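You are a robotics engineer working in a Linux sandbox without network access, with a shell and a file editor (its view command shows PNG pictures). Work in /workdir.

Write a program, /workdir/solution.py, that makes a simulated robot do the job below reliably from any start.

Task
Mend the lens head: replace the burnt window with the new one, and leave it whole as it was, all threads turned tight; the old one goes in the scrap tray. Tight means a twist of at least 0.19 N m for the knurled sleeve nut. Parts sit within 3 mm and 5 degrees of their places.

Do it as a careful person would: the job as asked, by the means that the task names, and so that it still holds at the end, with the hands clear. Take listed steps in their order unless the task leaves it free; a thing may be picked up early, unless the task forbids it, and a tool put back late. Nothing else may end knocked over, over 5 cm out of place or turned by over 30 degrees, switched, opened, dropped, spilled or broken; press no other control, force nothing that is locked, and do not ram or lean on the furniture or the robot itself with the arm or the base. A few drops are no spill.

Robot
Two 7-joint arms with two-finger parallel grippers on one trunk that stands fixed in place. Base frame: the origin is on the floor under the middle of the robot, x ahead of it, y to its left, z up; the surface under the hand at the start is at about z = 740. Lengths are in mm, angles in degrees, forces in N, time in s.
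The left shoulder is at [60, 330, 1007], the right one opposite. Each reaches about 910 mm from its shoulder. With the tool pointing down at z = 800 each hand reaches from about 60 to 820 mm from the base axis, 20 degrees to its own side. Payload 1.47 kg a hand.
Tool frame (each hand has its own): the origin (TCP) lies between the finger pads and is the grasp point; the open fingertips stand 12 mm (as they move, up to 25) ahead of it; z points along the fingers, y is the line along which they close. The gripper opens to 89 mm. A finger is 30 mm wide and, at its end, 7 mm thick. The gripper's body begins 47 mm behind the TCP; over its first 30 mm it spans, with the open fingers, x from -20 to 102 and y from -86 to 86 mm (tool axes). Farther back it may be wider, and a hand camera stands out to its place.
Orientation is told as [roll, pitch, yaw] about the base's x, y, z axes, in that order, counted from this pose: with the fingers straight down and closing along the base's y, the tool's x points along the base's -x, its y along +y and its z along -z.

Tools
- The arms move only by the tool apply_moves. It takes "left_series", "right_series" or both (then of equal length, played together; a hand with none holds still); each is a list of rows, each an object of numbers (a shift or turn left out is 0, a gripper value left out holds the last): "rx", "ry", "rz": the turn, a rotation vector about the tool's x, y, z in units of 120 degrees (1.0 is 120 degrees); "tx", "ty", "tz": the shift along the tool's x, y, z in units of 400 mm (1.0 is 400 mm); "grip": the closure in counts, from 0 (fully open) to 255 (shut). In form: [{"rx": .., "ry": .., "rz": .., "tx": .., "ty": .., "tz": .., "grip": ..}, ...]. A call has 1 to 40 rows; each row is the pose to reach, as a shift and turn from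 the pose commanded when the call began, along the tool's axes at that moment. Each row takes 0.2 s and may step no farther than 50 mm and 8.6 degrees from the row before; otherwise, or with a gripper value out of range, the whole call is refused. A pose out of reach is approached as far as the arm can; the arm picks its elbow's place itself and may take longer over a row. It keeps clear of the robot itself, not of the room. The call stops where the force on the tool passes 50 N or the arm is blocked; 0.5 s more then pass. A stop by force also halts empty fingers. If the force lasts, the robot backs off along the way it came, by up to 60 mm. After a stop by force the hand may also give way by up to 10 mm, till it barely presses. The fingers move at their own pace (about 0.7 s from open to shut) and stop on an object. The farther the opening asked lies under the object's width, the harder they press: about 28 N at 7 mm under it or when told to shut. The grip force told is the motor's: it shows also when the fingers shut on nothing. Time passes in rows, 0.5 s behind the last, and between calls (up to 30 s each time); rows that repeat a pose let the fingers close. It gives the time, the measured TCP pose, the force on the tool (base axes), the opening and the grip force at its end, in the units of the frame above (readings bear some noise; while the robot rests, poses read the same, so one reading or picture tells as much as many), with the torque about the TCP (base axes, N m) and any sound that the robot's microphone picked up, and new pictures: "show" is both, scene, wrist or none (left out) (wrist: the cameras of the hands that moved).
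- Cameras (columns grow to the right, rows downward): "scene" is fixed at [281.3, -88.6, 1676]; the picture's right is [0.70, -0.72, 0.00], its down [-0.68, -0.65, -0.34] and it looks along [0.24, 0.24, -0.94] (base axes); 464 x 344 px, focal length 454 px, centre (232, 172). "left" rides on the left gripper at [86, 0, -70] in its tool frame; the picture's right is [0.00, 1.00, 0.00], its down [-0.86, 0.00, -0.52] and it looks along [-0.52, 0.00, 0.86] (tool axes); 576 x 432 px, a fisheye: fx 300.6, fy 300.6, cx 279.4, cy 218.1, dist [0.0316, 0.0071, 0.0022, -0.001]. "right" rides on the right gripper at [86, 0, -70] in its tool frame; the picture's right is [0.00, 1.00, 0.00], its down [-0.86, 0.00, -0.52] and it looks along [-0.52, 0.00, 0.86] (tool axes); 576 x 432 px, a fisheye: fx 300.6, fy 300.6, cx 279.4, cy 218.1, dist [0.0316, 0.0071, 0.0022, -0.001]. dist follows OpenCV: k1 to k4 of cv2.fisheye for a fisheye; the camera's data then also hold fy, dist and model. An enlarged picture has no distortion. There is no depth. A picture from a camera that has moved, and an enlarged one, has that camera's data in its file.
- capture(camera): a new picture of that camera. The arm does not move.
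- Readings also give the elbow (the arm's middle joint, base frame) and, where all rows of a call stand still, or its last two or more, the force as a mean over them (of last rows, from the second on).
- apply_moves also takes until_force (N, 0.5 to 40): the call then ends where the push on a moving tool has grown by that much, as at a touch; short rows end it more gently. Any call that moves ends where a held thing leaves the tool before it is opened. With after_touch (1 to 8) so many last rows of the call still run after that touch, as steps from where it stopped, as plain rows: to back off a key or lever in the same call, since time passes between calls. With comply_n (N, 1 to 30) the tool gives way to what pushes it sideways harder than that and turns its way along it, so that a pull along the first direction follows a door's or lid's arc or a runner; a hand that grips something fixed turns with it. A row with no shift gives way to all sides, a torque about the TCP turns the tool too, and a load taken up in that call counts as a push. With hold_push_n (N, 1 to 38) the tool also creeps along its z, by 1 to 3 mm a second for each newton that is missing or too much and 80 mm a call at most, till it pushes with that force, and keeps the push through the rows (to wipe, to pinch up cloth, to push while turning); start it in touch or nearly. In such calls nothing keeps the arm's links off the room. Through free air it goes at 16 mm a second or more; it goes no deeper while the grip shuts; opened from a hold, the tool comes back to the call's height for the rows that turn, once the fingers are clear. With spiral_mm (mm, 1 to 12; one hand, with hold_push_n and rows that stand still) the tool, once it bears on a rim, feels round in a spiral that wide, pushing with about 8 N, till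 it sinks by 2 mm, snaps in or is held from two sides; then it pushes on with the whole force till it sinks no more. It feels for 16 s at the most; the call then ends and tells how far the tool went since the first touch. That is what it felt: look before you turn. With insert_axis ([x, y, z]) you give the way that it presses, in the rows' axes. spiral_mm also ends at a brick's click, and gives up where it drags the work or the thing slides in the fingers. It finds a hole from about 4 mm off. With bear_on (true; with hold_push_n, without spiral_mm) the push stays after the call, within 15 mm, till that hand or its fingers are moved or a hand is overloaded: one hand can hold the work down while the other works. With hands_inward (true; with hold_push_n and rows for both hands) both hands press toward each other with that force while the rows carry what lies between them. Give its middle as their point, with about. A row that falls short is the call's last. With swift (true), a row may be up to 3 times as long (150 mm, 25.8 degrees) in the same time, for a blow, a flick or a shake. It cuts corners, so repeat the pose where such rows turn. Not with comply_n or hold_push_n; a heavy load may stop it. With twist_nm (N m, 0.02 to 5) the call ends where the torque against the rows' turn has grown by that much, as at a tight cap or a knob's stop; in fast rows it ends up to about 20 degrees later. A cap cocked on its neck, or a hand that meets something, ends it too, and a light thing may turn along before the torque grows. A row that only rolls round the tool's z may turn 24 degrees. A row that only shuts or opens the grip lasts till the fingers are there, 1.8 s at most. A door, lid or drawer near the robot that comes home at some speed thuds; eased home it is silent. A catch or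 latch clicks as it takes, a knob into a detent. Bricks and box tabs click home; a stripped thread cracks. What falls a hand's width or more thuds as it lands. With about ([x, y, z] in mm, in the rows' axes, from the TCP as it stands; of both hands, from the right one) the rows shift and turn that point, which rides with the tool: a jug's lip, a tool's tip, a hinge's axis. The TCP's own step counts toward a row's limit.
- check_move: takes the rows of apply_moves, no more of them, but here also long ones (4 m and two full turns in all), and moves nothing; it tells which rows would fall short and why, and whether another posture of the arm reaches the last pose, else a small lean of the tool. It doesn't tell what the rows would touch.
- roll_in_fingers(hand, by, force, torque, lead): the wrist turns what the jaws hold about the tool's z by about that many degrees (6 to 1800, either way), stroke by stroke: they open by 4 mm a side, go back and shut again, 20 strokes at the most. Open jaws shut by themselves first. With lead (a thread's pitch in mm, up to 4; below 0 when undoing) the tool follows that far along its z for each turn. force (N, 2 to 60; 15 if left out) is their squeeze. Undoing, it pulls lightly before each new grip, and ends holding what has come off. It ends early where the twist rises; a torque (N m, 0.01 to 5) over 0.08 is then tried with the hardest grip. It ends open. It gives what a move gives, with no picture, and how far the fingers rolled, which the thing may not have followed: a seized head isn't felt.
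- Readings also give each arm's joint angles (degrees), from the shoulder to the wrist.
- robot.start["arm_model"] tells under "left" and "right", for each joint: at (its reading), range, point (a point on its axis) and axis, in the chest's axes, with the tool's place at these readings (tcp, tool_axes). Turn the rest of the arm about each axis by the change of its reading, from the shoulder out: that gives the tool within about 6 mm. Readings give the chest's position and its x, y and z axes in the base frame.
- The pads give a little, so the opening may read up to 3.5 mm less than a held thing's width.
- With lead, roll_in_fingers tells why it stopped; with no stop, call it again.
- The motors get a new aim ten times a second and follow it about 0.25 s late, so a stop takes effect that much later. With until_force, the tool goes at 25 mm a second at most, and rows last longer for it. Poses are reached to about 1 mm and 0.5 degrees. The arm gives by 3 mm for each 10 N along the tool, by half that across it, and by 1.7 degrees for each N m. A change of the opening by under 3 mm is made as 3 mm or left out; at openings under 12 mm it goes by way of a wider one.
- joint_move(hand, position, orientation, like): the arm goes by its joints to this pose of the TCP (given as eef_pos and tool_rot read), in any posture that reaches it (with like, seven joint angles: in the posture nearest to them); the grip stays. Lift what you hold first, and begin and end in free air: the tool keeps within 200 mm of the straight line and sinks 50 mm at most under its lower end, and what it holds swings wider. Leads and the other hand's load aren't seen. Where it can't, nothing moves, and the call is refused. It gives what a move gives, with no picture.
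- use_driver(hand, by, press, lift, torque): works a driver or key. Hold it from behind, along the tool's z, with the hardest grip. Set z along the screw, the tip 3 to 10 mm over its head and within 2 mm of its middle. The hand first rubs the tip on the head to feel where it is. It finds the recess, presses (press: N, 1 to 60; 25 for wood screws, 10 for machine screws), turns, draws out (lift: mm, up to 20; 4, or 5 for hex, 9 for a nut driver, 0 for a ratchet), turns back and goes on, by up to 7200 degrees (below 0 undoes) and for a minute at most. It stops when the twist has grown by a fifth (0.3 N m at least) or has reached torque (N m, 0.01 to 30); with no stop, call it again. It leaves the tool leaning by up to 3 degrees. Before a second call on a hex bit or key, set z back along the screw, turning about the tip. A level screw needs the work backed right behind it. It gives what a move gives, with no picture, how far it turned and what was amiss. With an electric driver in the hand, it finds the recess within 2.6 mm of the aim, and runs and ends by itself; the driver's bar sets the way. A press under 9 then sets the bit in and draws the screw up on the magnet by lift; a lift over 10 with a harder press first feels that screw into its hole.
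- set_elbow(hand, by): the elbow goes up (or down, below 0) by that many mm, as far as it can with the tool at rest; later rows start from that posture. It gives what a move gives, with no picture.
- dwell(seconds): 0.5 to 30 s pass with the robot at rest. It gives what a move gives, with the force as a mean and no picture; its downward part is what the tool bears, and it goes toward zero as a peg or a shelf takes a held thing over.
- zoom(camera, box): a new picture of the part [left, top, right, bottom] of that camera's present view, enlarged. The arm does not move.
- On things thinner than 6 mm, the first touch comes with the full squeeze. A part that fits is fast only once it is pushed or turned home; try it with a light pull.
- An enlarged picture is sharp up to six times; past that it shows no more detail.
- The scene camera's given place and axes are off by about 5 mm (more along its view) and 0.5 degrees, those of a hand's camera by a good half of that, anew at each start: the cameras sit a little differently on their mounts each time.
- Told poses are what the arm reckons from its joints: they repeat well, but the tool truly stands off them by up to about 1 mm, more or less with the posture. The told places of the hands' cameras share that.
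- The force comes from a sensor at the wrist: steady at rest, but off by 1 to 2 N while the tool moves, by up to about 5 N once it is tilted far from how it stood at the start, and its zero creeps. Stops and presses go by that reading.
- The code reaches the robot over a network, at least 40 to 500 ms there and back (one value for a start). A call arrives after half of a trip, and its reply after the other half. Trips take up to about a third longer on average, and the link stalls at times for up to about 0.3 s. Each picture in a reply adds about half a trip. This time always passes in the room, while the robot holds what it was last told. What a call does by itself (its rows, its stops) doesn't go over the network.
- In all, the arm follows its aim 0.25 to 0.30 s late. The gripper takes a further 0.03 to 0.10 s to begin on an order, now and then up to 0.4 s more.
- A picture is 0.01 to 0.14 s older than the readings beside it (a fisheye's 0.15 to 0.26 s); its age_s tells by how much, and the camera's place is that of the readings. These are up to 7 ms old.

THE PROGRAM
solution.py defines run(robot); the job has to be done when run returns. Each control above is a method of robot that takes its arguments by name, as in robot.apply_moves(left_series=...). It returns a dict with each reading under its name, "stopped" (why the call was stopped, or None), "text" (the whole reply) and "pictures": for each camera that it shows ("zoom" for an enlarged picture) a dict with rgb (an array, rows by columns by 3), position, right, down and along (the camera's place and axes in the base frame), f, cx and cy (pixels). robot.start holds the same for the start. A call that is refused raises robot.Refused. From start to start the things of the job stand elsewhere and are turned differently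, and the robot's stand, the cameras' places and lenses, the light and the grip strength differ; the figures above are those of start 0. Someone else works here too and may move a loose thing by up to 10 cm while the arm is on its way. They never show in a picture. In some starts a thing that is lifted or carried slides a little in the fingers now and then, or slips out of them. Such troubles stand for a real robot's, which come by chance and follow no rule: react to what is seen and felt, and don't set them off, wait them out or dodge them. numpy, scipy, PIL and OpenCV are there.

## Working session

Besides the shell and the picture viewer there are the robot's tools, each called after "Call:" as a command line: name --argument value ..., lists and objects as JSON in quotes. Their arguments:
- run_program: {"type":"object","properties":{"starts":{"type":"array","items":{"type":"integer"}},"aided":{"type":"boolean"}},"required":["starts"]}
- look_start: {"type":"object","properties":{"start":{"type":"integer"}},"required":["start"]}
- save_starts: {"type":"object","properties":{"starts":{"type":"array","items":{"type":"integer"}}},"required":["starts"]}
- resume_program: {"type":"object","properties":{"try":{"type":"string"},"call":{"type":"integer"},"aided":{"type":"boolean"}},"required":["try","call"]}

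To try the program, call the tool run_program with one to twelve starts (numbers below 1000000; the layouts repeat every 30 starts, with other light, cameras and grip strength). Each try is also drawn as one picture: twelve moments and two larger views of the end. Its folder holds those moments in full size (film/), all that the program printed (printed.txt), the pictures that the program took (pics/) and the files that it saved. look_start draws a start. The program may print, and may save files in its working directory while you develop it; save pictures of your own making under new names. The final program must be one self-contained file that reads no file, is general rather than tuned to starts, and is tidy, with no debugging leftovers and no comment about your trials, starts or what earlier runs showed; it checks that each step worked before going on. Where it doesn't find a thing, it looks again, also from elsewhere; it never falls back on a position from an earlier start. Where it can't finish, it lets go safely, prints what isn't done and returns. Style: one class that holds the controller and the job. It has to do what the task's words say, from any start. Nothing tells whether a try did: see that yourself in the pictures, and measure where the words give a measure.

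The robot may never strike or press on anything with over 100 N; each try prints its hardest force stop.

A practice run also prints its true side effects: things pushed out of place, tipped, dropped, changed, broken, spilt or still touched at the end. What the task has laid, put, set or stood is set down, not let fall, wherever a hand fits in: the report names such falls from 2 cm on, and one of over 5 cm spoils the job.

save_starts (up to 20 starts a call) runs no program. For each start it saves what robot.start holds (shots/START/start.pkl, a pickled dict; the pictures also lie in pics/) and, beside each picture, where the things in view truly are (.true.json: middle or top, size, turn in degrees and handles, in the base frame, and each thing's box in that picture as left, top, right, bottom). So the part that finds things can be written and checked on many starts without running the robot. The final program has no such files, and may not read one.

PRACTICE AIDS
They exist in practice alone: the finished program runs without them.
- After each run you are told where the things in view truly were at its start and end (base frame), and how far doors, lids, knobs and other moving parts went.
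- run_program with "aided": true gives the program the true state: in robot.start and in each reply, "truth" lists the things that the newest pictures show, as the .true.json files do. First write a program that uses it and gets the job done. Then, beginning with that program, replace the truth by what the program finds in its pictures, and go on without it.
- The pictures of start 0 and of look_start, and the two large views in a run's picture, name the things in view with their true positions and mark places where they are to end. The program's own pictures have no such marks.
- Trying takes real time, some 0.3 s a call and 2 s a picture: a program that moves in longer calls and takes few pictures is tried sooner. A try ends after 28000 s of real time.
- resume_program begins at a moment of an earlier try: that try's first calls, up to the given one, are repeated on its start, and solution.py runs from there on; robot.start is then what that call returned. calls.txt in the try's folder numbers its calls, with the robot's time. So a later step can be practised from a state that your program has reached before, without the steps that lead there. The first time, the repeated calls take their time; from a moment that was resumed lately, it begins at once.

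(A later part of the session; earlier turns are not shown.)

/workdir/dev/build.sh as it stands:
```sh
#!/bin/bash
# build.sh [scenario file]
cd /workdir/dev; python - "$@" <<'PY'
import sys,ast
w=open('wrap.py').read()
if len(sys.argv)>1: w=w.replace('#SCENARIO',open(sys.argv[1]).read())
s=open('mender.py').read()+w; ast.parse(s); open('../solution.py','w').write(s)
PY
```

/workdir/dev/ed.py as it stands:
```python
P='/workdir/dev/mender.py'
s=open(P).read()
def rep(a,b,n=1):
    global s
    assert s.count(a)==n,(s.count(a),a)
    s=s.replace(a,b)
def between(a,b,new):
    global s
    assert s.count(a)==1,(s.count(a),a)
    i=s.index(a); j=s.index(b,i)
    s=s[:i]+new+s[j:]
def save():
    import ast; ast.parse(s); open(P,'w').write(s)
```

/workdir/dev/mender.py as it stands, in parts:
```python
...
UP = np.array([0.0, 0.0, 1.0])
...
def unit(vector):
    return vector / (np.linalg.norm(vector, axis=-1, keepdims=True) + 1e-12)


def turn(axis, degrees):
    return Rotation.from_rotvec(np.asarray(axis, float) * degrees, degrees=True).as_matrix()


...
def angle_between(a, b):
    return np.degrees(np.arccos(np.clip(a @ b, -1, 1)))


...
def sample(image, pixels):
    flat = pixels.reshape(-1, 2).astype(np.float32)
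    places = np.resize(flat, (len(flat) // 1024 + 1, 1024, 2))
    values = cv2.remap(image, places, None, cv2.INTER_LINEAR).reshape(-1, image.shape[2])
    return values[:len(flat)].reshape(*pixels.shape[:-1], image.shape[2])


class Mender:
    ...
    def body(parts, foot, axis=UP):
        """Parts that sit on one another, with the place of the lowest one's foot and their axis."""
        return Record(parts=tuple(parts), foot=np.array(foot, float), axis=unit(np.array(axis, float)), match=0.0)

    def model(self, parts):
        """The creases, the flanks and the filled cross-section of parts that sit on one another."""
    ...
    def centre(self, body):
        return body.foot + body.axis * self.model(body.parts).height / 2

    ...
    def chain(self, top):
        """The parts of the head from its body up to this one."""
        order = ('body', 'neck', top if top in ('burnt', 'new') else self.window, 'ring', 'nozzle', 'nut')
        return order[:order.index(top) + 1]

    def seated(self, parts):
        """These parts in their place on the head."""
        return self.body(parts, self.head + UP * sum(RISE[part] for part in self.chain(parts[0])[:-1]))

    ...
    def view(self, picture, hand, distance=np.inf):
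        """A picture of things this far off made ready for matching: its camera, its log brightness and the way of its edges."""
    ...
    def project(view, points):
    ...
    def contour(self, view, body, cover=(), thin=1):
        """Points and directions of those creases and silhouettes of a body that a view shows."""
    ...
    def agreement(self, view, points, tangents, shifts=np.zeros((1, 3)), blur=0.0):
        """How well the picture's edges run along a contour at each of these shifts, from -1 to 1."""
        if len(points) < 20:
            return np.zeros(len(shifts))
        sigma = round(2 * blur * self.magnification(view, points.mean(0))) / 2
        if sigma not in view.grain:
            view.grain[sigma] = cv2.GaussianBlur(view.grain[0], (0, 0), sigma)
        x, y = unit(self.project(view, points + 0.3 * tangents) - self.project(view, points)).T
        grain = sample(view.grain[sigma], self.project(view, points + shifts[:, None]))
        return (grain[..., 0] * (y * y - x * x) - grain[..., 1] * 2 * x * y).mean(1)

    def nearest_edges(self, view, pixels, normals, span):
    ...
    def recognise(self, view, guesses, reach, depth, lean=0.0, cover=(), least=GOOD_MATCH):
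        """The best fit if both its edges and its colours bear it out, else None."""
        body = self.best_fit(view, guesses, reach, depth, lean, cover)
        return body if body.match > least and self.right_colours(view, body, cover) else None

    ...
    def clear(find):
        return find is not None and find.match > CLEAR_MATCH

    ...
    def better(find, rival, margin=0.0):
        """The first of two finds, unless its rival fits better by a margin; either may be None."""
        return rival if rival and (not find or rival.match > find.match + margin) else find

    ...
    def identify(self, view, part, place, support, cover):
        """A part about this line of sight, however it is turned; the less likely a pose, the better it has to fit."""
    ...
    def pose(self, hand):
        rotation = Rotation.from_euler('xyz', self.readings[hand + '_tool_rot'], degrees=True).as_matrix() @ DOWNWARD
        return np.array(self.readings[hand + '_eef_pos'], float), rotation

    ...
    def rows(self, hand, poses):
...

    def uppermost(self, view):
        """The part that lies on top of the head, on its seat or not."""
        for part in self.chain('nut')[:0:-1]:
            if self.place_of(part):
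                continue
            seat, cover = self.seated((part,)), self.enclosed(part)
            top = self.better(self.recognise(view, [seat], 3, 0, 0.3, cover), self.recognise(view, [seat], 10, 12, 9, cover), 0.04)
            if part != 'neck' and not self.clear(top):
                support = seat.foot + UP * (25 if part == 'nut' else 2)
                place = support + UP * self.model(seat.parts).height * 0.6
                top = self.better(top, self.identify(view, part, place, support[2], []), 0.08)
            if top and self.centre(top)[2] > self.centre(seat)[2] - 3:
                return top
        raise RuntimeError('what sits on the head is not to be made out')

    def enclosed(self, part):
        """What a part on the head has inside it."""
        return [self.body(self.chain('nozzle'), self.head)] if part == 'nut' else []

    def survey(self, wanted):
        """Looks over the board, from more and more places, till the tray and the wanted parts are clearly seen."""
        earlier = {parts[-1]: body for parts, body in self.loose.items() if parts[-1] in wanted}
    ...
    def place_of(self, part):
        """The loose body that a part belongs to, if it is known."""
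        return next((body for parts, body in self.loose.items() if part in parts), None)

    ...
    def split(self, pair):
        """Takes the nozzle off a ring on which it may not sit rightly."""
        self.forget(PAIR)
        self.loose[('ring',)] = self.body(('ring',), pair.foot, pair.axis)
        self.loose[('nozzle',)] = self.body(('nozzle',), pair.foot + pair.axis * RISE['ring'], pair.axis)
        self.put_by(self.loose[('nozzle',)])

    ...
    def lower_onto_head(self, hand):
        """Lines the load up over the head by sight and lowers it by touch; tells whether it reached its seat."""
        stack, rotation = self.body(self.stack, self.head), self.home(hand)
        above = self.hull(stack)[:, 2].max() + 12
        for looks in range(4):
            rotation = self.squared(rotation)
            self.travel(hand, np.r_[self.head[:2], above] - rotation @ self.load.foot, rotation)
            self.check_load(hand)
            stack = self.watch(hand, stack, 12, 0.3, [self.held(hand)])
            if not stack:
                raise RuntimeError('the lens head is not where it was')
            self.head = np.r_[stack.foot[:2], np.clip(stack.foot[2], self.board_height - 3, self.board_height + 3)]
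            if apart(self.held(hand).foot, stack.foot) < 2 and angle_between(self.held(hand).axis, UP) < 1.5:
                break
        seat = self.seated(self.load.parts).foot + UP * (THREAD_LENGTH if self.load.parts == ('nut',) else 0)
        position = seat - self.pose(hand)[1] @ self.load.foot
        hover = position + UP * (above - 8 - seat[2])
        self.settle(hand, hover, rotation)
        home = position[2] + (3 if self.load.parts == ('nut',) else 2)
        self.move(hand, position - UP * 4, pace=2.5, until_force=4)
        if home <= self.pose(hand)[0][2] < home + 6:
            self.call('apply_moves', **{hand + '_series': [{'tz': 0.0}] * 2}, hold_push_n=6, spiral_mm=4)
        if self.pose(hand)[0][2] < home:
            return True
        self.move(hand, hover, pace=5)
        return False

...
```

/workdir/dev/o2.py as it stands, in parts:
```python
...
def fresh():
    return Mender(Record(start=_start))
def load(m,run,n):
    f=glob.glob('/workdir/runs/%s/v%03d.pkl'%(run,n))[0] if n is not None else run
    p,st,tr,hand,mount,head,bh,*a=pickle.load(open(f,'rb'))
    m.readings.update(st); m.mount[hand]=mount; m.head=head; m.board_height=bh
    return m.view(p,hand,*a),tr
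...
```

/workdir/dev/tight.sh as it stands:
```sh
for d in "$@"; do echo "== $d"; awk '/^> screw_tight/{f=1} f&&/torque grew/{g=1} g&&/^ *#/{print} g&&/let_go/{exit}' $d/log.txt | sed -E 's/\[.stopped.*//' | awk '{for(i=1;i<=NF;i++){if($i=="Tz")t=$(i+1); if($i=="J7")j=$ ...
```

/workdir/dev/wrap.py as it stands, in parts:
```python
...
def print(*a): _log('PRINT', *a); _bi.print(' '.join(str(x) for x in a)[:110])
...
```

```bash
cd /workdir/dev; cat > t14.py <<'EOF'
from o2 import *
import re, os, random
pat=re.compile(r'recognise view(\d+) <(\S+) \[\s*(\S+)\s+(\S+)\s+(\S+)\s*\] tilt (\S+) hd (\S+) m (\S+)(?: err \[\s*(\S+)\s+(\S+)\s+(\S+)\s*\] truetilt (\S+))?> colour (\w+)')
m=fresh(); rows=[]
random.seed(1)
for run in sys.argv[1:]:
    L=[pat.search(l) for l in open('/workdir/runs/%s/log.txt'%run)]
    L=[x for x in L if x and x[13]=='True' and float(x[8])>0.55 and x[9]]
    true=[x for x in L if np.hypot(float(x[9]),float(x[10]))<15]; false=[x for x in L if np.hypot(float(x[9]),float(x[10]))>=40]
    odd=[x for x in true if float(x[6])>20]
    for kind,S in (('T',random.sample(true,min(25,len(true)))+random.sample(odd,min(25,len(odd)))),('F',random.sample(false,min(25,len(false))))):
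        for x in S:
            if not os.path.exists('/workdir/runs/%s/v%03d.pkl'%(run,int(x[1]))): continue
            v,tr=load(m,run,int(x[1]))
            b=m.body(x[2].split('+'),[float(x[k]) for k in (3,4,5)],turn(UP,float(x[7]))@turn((0,1,0),float(x[6]))@UP)
            P,T=m.contour(v,b)
            if len(P)<20: continue
            X,Y=unit(m.project(v,P+0.3*T)-m.project(v,P)).T
            t=np.c_[Y*Y-X*X,-2*X*Y]; g=sample(v.grain[0],m.project(v,P))
            mean=(t*g).sum(1).mean(); tc=t-t.mean(0); slope=(tc*g).sum()/(tc*tc).sum()
            rows.append((kind,run,int(x[1]),x[2],float(x[6]),float(x[8]),len(P),np.linalg.norm(t.mean(0)),mean,slope))
for k in 'TF':
    R=[r for r in rows if r[0]==k]
    print(k,len(R),'slope-mean pct',np.percentile([r[9]-r[8] for r in R],[0,1,10,50,90,99,100])*100)
f='%s %s v%d %s tilt%.0f m%.2f n%d an%.2f mean%.2f slope%.2f'
for r in sorted([r for r in rows if r[0]=='T'],key=lambda r:r[9]-r[8])[:12]: print(f%r)
for r in sorted([r for r in rows if r[0]=='T' and r[3]=='nut'],key=lambda r:-r[7])[:6]: print(f%r)
for r in sorted([r for r in rows if r[0]=='F'],key=lambda r:-r[9])[:14]: print(f%r)
EOF
python t14.py 024_start139 024_start136 024_start130 024_start133 023_start120 023_start121 023_start91 023_start122 023_start123 023_start124 023_start125 023_start77 2>&1 | tail -90
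```

```text
T 399 slope-mean pct [-4.3 -3.2 -1.3 -0.1  0.2  1.6  2.2]
F 53 slope-mean pct [-48.5 -43.  -29.4 -21.8  -7.    0.1   0.1]
T 024_start136 v173 nozzle tilt117 m0.57 n374 an0.33 mean0.57 slope0.53
T 024_start136 v173 nozzle tilt117 m0.57 n374 an0.33 mean0.57 slope0.53
T 023_start124 v47 new tilt134 m0.75 n161 an0.69 mean0.75 slope0.71
T 024_start136 v172 nozzle tilt118 m0.60 n371 an0.35 mean0.61 slope0.57
T 024_start133 v85 nozzle tilt117 m0.79 n312 an0.59 mean0.79 slope0.75
T 024_start133 v85 nozzle tilt117 m0.79 n312 an0.59 mean0.79 slope0.75
T 024_start133 v85 nozzle tilt117 m0.79 n312 an0.59 mean0.79 slope0.75
T 023_start124 v54 new tilt90 m0.80 n314 an0.50 mean0.80 slope0.78
T 023_start124 v54 new tilt90 m0.80 n314 an0.50 mean0.80 slope0.78
T 023_start91 v118 new tilt90 m0.84 n321 an0.48 mean0.84 slope0.81
T 023_start91 v106 new tilt90 m0.83 n320 an0.49 mean0.83 slope0.80
T 023_start124 v46 new tilt133 m0.85 n289 an0.57 mean0.85 slope0.82
T 024_start130 v35 nut tilt90 m0.88 n343 an0.30 mean0.87 slope0.87
T 024_start130 v75 nut tilt90 m0.90 n204 an0.22 mean0.89 slope0.90
T 024_start130 v75 nut tilt90 m0.90 n204 an0.22 mean0.89 slope0.90
T 024_start130 v64 nut tilt90 m0.91 n203 an0.22 mean0.90 slope0.91
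T 024_start130 v64 nut tilt90 m0.91 n203 an0.22 mean0.90 slope0.91
T 024_start130 v54 nut tilt90 m0.90 n205 an0.22 mean0.89 slope0.90
F 024_start133 v98 ring+nozzle tilt0 m0.96 n365 an0.10 mean0.96 slope0.96
F 023_start91 v71 nozzle tilt1 m0.91 n312 an0.12 mean0.91 slope0.91
F 024_start139 v323 ring+nozzle tilt0 m0.84 n413 an0.09 mean0.84 slope0.84
F 024_start136 v268 nut tilt70 m0.70 n286 an0.67 mean0.70 slope0.59
F 024_start136 v456 nut tilt70 m0.71 n284 an0.68 mean0.71 slope0.59
F 024_start136 v357 nut tilt52 m0.65 n306 an0.58 mean0.65 slope0.54
F 024_start136 v444 nut tilt90 m0.57 n336 an0.54 mean0.56 slope0.54
F 024_start136 v444 nut tilt51 m0.62 n334 an0.54 mean0.62 slope0.53
F 024_start139 v458 nut tilt88 m0.59 n93 an0.59 mean0.56 slope0.52
F 024_start139 v45 nut tilt91 m0.58 n101 an0.53 mean0.58 slope0.51
F 024_start136 v153 nut tilt103 m0.59 n139 an0.30 mean0.59 slope0.51
F 024_start136 v41 nut tilt51 m0.85 n208 an0.71 mean0.84 slope0.50
F 024_start136 v320 nut tilt72 m0.63 n306 an0.62 mean0.63 slope0.49
F 024_start139 v379 nut tilt37 m0.63 n293 an0.62 mean0.63 slope0.47
```

```bash
cd /workdir; for s in 131 134 137; do echo == $s; grep -nE "SINK|PRINT|< uppermost|^ *stack" runs/024_start$s/log.txt | sed -E 's/ truetilt / tt/g; s/ +/ /g' | cut -c1-230 | head -24; done
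```

```text
== 131
32: < uppermost (view6) = <nut [516. -71.3 814.3] tilt 0.1 hd -47 m 0.91 err [-1. -1.3 -0.7] tt0> cpu 0.6
33: stack ('body', 'neck', 'burnt', 'ring', 'nozzle', 'nut') askew None head [516.1 -71.4 751.4] loose () plate 90
43:stack ('body', 'neck', 'burnt', 'ring', 'nozzle', 'nut') askew None head [516.1 -71.4 751.4] loose (<new [ 486.3 -206.5 750.4] tilt 0.2 hd -51 m 0.95 err [-0.7 -1.5 -1.6] tt0>) plate 90
250: SINK ('new',)
253:PRINT Taking stock again: sunk on purpose ('new',)
265: < uppermost (view32) = <new [516.7 -71.1 824. ] tilt 0.1 hd 178 m 0.87 err [-0.3 -1.1 -1. ] tt0> cpu 0.8
266: stack ('body', 'neck', 'new') askew None head [516.5 -71.5 751.3] loose (<nut [398.5 -68.8 751.5] tilt 0.0 hd 18 m 0.81 err [-0.5 -1.8 -0.5] tt0>, <ring+nozzle [ 407.9 -167.6 751.5] tilt 0.2 hd -41 m 0.89 err [-1.1 -1.6 -0.5]
282:stack ('body', 'neck', 'new') askew None head [516.5 -71.5 751.3] loose (<burnt [526.7 172.4 755.8] tilt 0.1 hd 97 m 0.91 err [-1.3 -1.6 -0.2] tt0>, <nut [399. -68.8 751.7] tilt 0.2 hd -171 m 0.81 err [-0. -1.8 -0.3] tt0>, <ri
321: SINK ('ring', 'nozzle')
324:PRINT Taking stock again: sunk on purpose ('ring', 'nozzle')
348: < uppermost (view40) = <new [526.4 -81.2 846.4] tilt 72.7 hd 136 m 0.63 err [ 2.9 -5. 21.4] tt0> cpu 1.8
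349: stack ('body', 'neck') askew ('new',) head [516.5 -71.8 751.4] loose (<burnt [526.7 172.4 755.8] tilt 0.1 hd 97 m 0.91 err [-1.3 -1.6 -0.2] tt0>, <nut [399. -68.8 751.7] tilt 0.2 hd -171 m 0.81 err [-0. -1.8 -0.3] tt0>, <ring
409:stack ('body', 'neck') askew ('new',) head [516.5 -71.8 751.4] loose (<burnt [526.7 172.4 755.8] tilt 0.1 hd 97 m 0.91 err [-1.3 -1.6 -0.2] tt0>, <new [526.4 -81.2 846.4] tilt 72.7 hd 136 m 0.63 err [ 2.9 -5. 21.4] tt0>, <nut 
477:PRINT Taking stock again: the new window is not in the fingers as it was
504: < uppermost (view68) = <neck [516.7 -71.8 807.9] tilt 0.1 hd 66 m 0.94> cpu 2.9
505: stack ('body', 'neck') askew None head [516.6 -71.6 751.4] loose (<burnt [526.7 172.4 755.8] tilt 0.1 hd 97 m 0.91 err [-1.3 -1.6 -0.2] tt0>, <nut [398.6 -69. 751.8] tilt 0.2 hd -136 m 0.93 err [-0.5 -2. -0.2] tt0>, <nozzle [
684:stack ('body', 'neck') askew None head [516.6 -71.6 751.4] loose (<burnt [526.7 172.4 755.8] tilt 0.1 hd 97 m 0.91 err [-1.3 -1.6 -0.2] tt0>, <nut [398.8 -68.7 751.8] tilt 0.1 hd -128 m 0.84 err [-0.2 -1.7 -0.2] tt0>, <nozzle 
705:PRINT Taking stock again: the new window is not where it was
723: < uppermost (view110) = <neck [516.6 -71.6 808.4] tilt 0.1 hd -173 m 0.88> cpu 2.2
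724: stack ('body', 'neck') askew None head [516.5 -71.5 751.4] loose (<burnt [526.7 172.4 755.8] tilt 0.1 hd 97 m 0.91 err [-1.3 -1.6 -0.2] tt0>, <nut [398.8 -68.7 751.8] tilt 0.1 hd -128 m 0.84 err [-0.2 -1.7 -0.2] tt0>, <nozzle
858:stack ('body', 'neck') askew None head [516.5 -71.5 751.4] loose (<burnt [526.7 172.4 755.8] tilt 0.1 hd 97 m 0.91 err [-1.3 -1.6 -0.2] tt0>, <nut [398.6 -69.2 752.1] tilt 0.1 hd 163 m 0.94 err [-0.5 -2.2 0.1] tt0>, <nozzle [ 
918:PRINT Taking stock again: the new window is not where it was
935: < uppermost (view152) = <neck [516.9 -71.9 808.3] tilt 0.1 hd 169 m 0.94> cpu 2.3
936: stack ('body', 'neck') askew None head [516.9 -71.9 751.4] loose (<burnt [526.7 172.4 755.8] tilt 0.1 hd 97 m 0.91 err [-1.3 -1.6 -0.2] tt0>, <nut [398.6 -69.2 752.1] tilt 0.1 hd 163 m 0.94 err [-0.5 -2.2 0.1] tt0>, <nozzle [
== 134
33: < uppermost (view6) = <nut [ 468.4 -117.7 816.3] tilt 0.2 hd -139 m 0.92 err [1.3 2.3 1.3] tt0> cpu 0.7
34: stack ('body', 'neck', 'burnt', 'ring', 'nozzle', 'nut') askew None head [ 468.6 -119.4 752.3] loose () plate 90
44:stack ('body', 'neck', 'burnt', 'ring', 'nozzle', 'nut') askew None head [ 468.6 -119.4 752.3] loose (<new [ 414.5 -378.4 752.3] tilt 0.3 hd -150 m 0.92 err [2.5 2.5 0.3] tt0>) plate 90
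247: SINK ('new',)
250:PRINT Taking stock again: sunk on purpose ('new',)
262: < uppermost (view31) = <new [ 469.8 -117.6 825.6] tilt 0.2 hd -128 m 0.85 err [1.8 1.4 0.6] tt0> cpu 0.7
263: stack ('body', 'neck', 'new') askew None head [ 469.6 -117.6 753.3] loose (<nut [ 353.6 -123. 753.1] tilt 0.2 hd -137 m 0.82 err [1.6 1.9 1.1] tt0>, <ring+nozzle [353.6 -32.8 752.4] tilt 0.2 hd -133 m 0.89 err [1.6 2.1 0.4] t
288:stack ('body', 'neck', 'new') askew None head [ 469.6 -117.6 753.3] loose (<burnt [478.9 124.9 756.5] tilt 0.4 hd -107 m 0.92 err [ 0.9 -0.1 0.5] tt0>, <nut [ 353. -124.2 753. ] tilt 1.7 hd 47 m 0.86 err [1.5 1.4 1. ] tt0>, <r
332: SINK ('ring', 'nozzle')
335:PRINT Taking stock again: sunk on purpose ('ring', 'nozzle')
360:PRINT Taking stock again: what sits on the head is not to be made out
375:PRINT Taking stock again: what sits on the head is not to be made out
389: < uppermost (view45) = <new [ 486.1 -133.7 832.6] tilt 74.3 hd 137 m 0.61 err [12.4 -7.5 7.6] tt0> cpu 2.6
390: stack ('body', 'neck') askew ('new',) head [ 469.3 -117.6 752.7] loose (<burnt [478.9 124.9 756.5] tilt 0.4 hd -107 m 0.92 err [ 0.9 -0.1 0.5] tt0>, <nut [ 353. -124.2 753. ] tilt 1.7 hd 47 m 0.86 err [1.5 1.4 1. ] tt0>, <rin
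474:stack ('body', 'neck') askew ('new',) head [ 469.3 -117.6 752.7] loose (<burnt [478.9 124.9 756.5] tilt 0.4 hd -107 m 0.92 err [ 0.9 -0.1 0.5] tt0>, <new [ 486.1 -133.7 832.6] tilt 74.3 hd 137 m 0.61 err [12.4 -7.5 7.6] tt0>, 
522:PRINT Taking stock again: the new window is not in the fingers as it was
542: < uppermost (view70) = <neck [ 469.3 -117.3 810.4] tilt 0.1 hd -173 m 0.94> cpu 0.4
543: stack ('body', 'neck') askew None head [ 469.6 -117.4 752.7] loose (<burnt [478.9 124.9 756.5] tilt 0.4 hd -107 m 0.92 err [ 0.9 -0.1 0.5] tt0>, <nut [ 354.3 -123.3 753.3] tilt 0.4 hd -167 m 0.96 err [2.1 1.7 1.3] tt0>, <nozz
861:stack ('body', 'neck') askew None head [ 469.6 -117.4 752.7] loose (<burnt [478.9 124.9 756.5] tilt 0.4 hd -107 m 0.92 err [ 0.9 -0.1 0.5] tt0>, <nut [ 354.7 -123.1 753.8] tilt 0.5 hd -178 m 0.90 err [2.5 1.9 1.8] tt0>, <nozzl
895:PRINT Taking stock again: the right hand finds no way to take the new window
911: < uppermost (view144) = <neck [ 468.9 -117.6 811.2] tilt 0.1 hd -165 m 0.92> cpu 2.1
912: stack ('body', 'neck') askew None head [ 468.9 -118.1 752.7] loose (<burnt [478.9 124.9 756.5] tilt 0.4 hd -107 m 0.92 err [ 0.9 -0.1 0.5] tt0>, <nut [ 354.7 -123.1 753.8] tilt 0.5 hd -178 m 0.90 err [2.5 1.9 1.8] tt0>, <nozz
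1063:stack ('body', 'neck') askew None head [ 468.9 -118.1 752.7] loose (<burnt [478.9 124.9 756.5] tilt 0.4 hd -107 m 0.92 err [ 0.9 -0.1 0.5] tt0>, <nut [ 354.7 -123.6 753.3] tilt 0.9 hd 147 m 0.90 err [2.3 1.6 1.3] tt0>, <nozzl
1105:PRINT Taking stock again: the new window does not keep still
== 137
32: < uppermost (view6) = <nut [465.4 79.7 813.8] tilt 0.1 hd 165 m 0.86 err [-1.6 -0.3 -1.2] tt0> cpu 0.6
33: stack ('body', 'neck', 'burnt', 'ring', 'nozzle', 'nut') askew None head [465.6 79.5 750.9] loose () plate 90
43:stack ('body', 'neck', 'burnt', 'ring', 'nozzle', 'nut') askew None head [465.6 79.5 750.9] loose (<new [ 447.7 -155.2 749.7] tilt 0.1 hd -93 m 0.90 err [-1.3 -0.2 -2.3] tt0>) plate 90
249: SINK ('new',)
252:PRINT Taking stock again: sunk on purpose ('new',)
264: < uppermost (view33) = <new [465.8 79.8 823.2] tilt 0.1 hd 142 m 0.82 err [-1.2 -1.1 -1.8] tt0> cpu 0.9
265: stack ('body', 'neck', 'new') askew None head [465.5 79.4 750.5] loose (<nut [353.7 48.3 750.9] tilt 0.1 hd 130 m 0.69 err [-1.3 -0.7 -1.1] tt0>, <ring+nozzle [381.4 -41.1 750.9] tilt 0.0 hd 61 m 0.83 err [-1.6 -1.1 -1.1] tt0
283:stack ('body', 'neck', 'new') askew None head [465.5 79.4 750.5] loose (<burnt [477.1 322.3 754.5] tilt 0.3 hd 83 m 0.90 err [ 0.1 0.3 -1.5] tt0>, <nut [349.2 39.8 751.8] tilt 11.7 hd 63 m 0.86 err [-3.5 -4.6 -0.2] tt0>, <ring
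321: SINK ('ring', 'nozzle')
324:PRINT Taking stock again: sunk on purpose ('ring', 'nozzle')
350:PRINT Taking stock again: what sits on the head is not to be made out
365:PRINT Taking stock again: what sits on the head is not to be made out
380:PRINT Taking stock again: what sits on the head is not to be made out
394:PRINT Taking stock again: what sits on the head is not to be made out
400: PRINT Not done: the head is not whole; the sleeve nut is not tightened on the new window
```

```bash
cd /workdir; grep -HE "< uppermost" runs/01[5-9]_*/log.txt runs/02*/log.txt | sed -E 's/ truetilt / tt/g; s/ +/ /g; s/runs.//; s/.log.txt//' | awk '{for(i=1;i<=NF;i++){if($i=="m")m=$(i+1)+0; if($i=="tilt")t=$(i+1)+0}; if(m<0.7||t>4) print}' | cut -c1-170 | head -60; grep -HE "< uppermost" runs/01[5-9]_*/log.txt runs/02*/log.txt | wc -l
```

```text
015_start18: < uppermost (view42) = <nut [412.9 24.8 850.7] tilt 26.9 hd 146 m 0.77 err [1.4 0.3 0.4] tt26> cpu 6.1
018_start18: < uppermost (view77) = <nut [416.3 30.4 851.6] tilt 26.2 hd 133 m 0.81 err [-0.4 -0.4 0.5] tt26> cpu 6.0
020_start70: < uppermost (view23) = <burnt [516.4 79.8 827.3] tilt 9.1 hd -88 m 0.83 err [-0.6 2.3 -0.3] tt9> cpu 0.6
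023_start127: < uppermost (view31) = <burnt [ 515.3 -114.2 827. ] tilt 11.5 hd 86 m 0.81 err [-2.6 1.7 -1.7] tt12> cpu 0.7
023_start91: < uppermost (view21) = <burnt [465.3 33.9 827. ] tilt 9.9 hd 143 m 0.89 err [-0. 1.9 -0.6] tt10> cpu 0.7
024_start131: < uppermost (view40) = <new [526.4 -81.2 846.4] tilt 72.7 hd 136 m 0.63 err [ 2.9 -5. 21.4] tt0> cpu 1.8
024_start134: < uppermost (view45) = <new [ 486.1 -133.7 832.6] tilt 74.3 hd 137 m 0.61 err [12.4 -7.5 7.6] tt0> cpu 2.6
720
```

```bash
cd /workdir/dev; cp mender.py mender_v7.py; python - <<'EOF'
from ed import *
rep('''        """How well the picture's edges run along a contour at each of these shifts, from -1 to 1."""''',
    '''        """How well the picture's edges follow a contour's bends at each of these shifts, from -1 to 1; plain stripes give 0."""''')
rep('''        grain = sample(view.grain[sigma], self.project(view, points + shifts[:, None]))
        return (grain[..., 0] * (y * y - x * x) - grain[..., 1] * 2 * x * y).mean(1)
''','''        ways = np.column_stack([y * y - x * x, -2 * x * y])
        ways -= ways.mean(0)
        grain = sample(view.grain[sigma], self.project(view, points + shifts[:, None]))
        return (grain * ways).sum((1, 2)) / max((ways ** 2).sum(), 0.4 * len(ways))
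''')
between('''    def uppermost(self, view):''','''    def enclosed(self, part):''','''    def uppermost(self, view):
        """The part that lies on top of the head, on its seat or not. One that is thought to lie elsewhere has to show clearly."""
        found = None
        for part in self.chain('nut')[:0:-1]:
            seat, cover = self.seated((part,)), self.enclosed(part)
            top = self.better(self.recognise(view, [seat], 3, 0, 0.3, cover), self.recognise(view, [seat], 10, 12, 9, cover), 0.04)
            if self.place_of(part) and not self.clear(top):
                continue
            if part != 'neck' and not self.clear(top):
                support = seat.foot + UP * (25 if part == 'nut' else 2)
                place = support + UP * self.model(seat.parts).height * 0.6
                top = self.better(top, self.identify(view, part, place, support[2], []), 0.08)
            if top and self.centre(top)[2] > self.centre(seat)[2] - 3:
                found = self.better(found, top, 0.2)
            if self.clear(found):
                break
        if not found:
            raise RuntimeError('what sits on the head is not to be made out')
        return found

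''')
rep('''        if home <= self.pose(hand)[0][2] < home + 6:
''','''        if self.pose(hand)[0][2] >= home:
''')
save()
EOF
cat > t15.py <<'EOF'
"""replays uppermost on saved views, with every part believed elsewhere or not"""
from o2 import *
import re, random
random.seed(2); cases=[]
for f in sorted(glob.glob('/workdir/runs/02[2-4]_*/log.txt')):
    L=open(f).read().split('\n'); run=f.split('/')[-2]
    for i,l in enumerate(L):
        x=re.search(r'< uppermost \(view(\d+)\) = <(\w+) .* m ([\d.]+)',l)
        if x:
            h=re.search(r"stack \((.*?)\) askew .* head \[\s*(\S+)\s+(\S+)\s+(\S+)\s*\]",L[i+1])
            if h: cases.append((run,int(x[1]),x[2],float(x[3]),np.array([float(h[k]) for k in (2,3,4)]),'new' if 'new' in h[1] or x[2]=='new' else 'burnt'))
pick=[c for c in cases if c[3]<0.68]+random.sample(cases,int(sys.argv[1]))
for run,n,part,mm,head,win in pick:
    m=fresh(); v,tr=load(m,run,n); m.head=head; m.window=win; t0=time.time()
    order=m.chain('nut'); m.loose={(p,):m.body((p,),head+(0,150,0)) for p in order[order.index(part)+1:]}
    try: b=m.uppermost(v); r='%s tilt %.0f m %.2f'%(b.parts[0],angle_between(b.axis,UP),b.match)
    except RuntimeError as e: r=str(e)
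    print(run,n,'was',part,mm,'now',r,'' if r.startswith(part) else '<<<<<','%.1fs'%(time.time()-t0),flush=True)
EOF
python t15.py 70
```

```text
024_start131 40 was new 0.63 now ring tilt 0 m 0.91 <<<<< 1.4s
024_start134 45 was new 0.61 now ring tilt 0 m 0.89 <<<<< 1.4s
024_start139 704 was nozzle 0.81 now nozzle tilt 0 m 0.81  1.0s
024_start139 583 was nozzle 0.87 now nozzle tilt 0 m 0.86  1.0s
023_start121 47 was nut 0.91 now nut tilt 0 m 0.91  0.6s
023_start123 39 was nozzle 0.8 now nozzle tilt 0 m 0.80  1.0s
023_start123 6 was nut 0.83 now nut tilt 0 m 0.83  0.6s
023_start91 182 was ring 0.91 now ring tilt 0 m 0.91  1.6s
024_start139 425 was nozzle 0.87 now nozzle tilt 0 m 0.87  1.1s
023_start125 72 was nut 0.86 now nut tilt 0 m 0.86  0.6s
024_start136 326 was nozzle 0.88 now nozzle tilt 0 m 0.88  1.0s
024_start139 219 was new 0.8 now new tilt 0 m 0.80  1.9s
024_start134 604 was neck 0.94 now neck tilt 0 m 0.94  2.5s
024_start139 631 was nozzle 0.87 now nozzle tilt 0 m 0.87  1.0s
023_start91 6 was nut 0.92 now nut tilt 0 m 0.92  0.6s
023_start128 26 was neck 0.91 now neck tilt 0 m 0.91  2.3s
024_start133 120 was nut 0.83 now nut tilt 0 m 0.83  0.5s
023_start127 31 was burnt 0.81 now burnt tilt 12 m 0.81  1.9s
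024_start151 17 was burnt 0.87 now burnt tilt 0 m 0.87  2.0s
023_start120 52 was nut 0.87 now nut tilt 0 m 0.87  0.6s
024_start133 65 was new 0.84 now new tilt 0 m 0.84  2.1s
024_start135 6 was nut 0.91 now nut tilt 0 m 0.91  0.6s
023_start125 53 was nozzle 0.84 now nozzle tilt 0 m 0.84  1.1s
024_start130 96 was ring 0.87 now ring tilt 0 m 0.87  1.6s
024_start134 258 was neck 0.94 now neck tilt 0 m 0.94  2.5s
024_start129 52 was nut 0.88 now nut tilt 0 m 0.88  0.6s
024_start139 163 was new 0.8 now new tilt 0 m 0.80  2.1s
024_start136 224 was new 0.83 now new tilt 0 m 0.83  2.1s
024_start131 574 was neck 0.94 now neck tilt 0 m 0.94  2.5s
023_start91 191 was ring 0.88 now ring tilt 0 m 0.89  1.5s
024_start132 44 was nut 0.9 now nut tilt 0 m 0.90  0.6s
024_start130 119 was nut 0.9 now nut tilt 0 m 0.90  0.5s
024_start131 497 was neck 0.95 now neck tilt 0 m 0.95  2.4s
023_start128 55 was nut 0.85 now nut tilt 0 m 0.85  0.6s
024_start139 873 was nozzle 0.84 now nozzle tilt 0 m 0.84  1.0s
023_start120 40 was nozzle 0.88 now nozzle tilt 0 m 0.87  1.0s
023_start91 183 was ring 0.9 now ring tilt 0 m 0.90  1.5s
024_start131 110 was neck 0.88 now neck tilt 0 m 0.88  2.5s
023_start91 30 was neck 0.93 now neck tilt 0 m 0.93  2.5s
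024_start129 35 was new 0.86 now new tilt 0 m 0.86  2.0s
024_start130 77 was new 0.85 now new tilt 0 m 0.85  2.0s
024_start131 670 was neck 0.95 now neck tilt 0 m 0.95  2.4s
023_start125 69 was nut 0.87 now nut tilt 0 m 0.86  0.6s
024_start133 21 was burnt 0.82 now burnt tilt 0 m 0.83  1.9s
023_start126 12 was nozzle 0.88 now nozzle tilt 0 m 0.89  1.0s
023_start127 92 was nut 0.84 now nut tilt 0 m 0.84  0.5s
023_start127 86 was nozzle 0.83 now nozzle tilt 0 m 0.83  1.0s
023_start120 33 was new 0.84 now new tilt 0 m 0.84  1.9s
024_start138 80 was nut 0.86 now nut tilt 0 m 0.85  0.5s
023_start91 55 was new 0.88 now new tilt 0 m 0.88  2.0s
023_start126 6 was nut 0.89 now nut tilt 0 m 0.89  0.6s
023_start125 6 was nut 0.87 now nut tilt 0 m 0.87  0.5s
024_start139 509 was nozzle 0.82 now nozzle tilt 0 m 0.82  1.0s
024_start136 462 was nozzle 0.9 now nozzle tilt 0 m 0.89  1.0s
024_start151 108 was ring 0.89 now ring tilt 0 m 0.89  1.4s
024_start131 598 was neck 0.87 now neck tilt 0 m 0.87  2.4s
024_start134 617 was neck 0.94 now neck tilt 0 m 0.94  2.4s
024_start138 83 was nut 0.87 now nut tilt 0 m 0.86  0.6s
023_start126 32 was neck 0.89 now neck tilt 0 m 0.89  2.4s
024_start130 122 was nut 0.9 now nut tilt 0 m 0.90  0.5s
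024_start130 62 was new 0.86 now new tilt 0 m 0.86  2.0s
024_start139 11 was nozzle 0.86 now nozzle tilt 0 m 0.86  1.0s
024_start151 84 was new 0.87 now new tilt 0 m 0.87  2.1s
024_start133 95 was ring 0.84 now ring tilt 0 m 0.84  1.7s
023_start91 152 was neck 0.94 now neck tilt 0 m 0.94  2.5s
024_start136 361 was nozzle 0.87 now nozzle tilt 0 m 0.87  1.0s
024_start136 162 was new 0.86 now new tilt 0 m 0.86  2.0s
023_start125 58 was nozzle 0.88 now nozzle tilt 0 m 0.88  1.0s
024_start130 11 was nozzle 0.89 now nozzle tilt 0 m 0.89  1.0s
024_start131 68 was neck 0.94 now neck tilt 0 m 0.94  2.3s
024_start134 406 was neck 0.93 now neck tilt 0 m 0.93  2.3s
024_start131 717 was neck 0.86 now neck tilt 0 m 0.86  2.4s
```

```bash
cd /workdir; dev/build.sh scen7.py; df -h /workdir | tail -1; du -sh runs
```

```text
/dev/vda        252G   20G   63G  24% /
18G	runs
```

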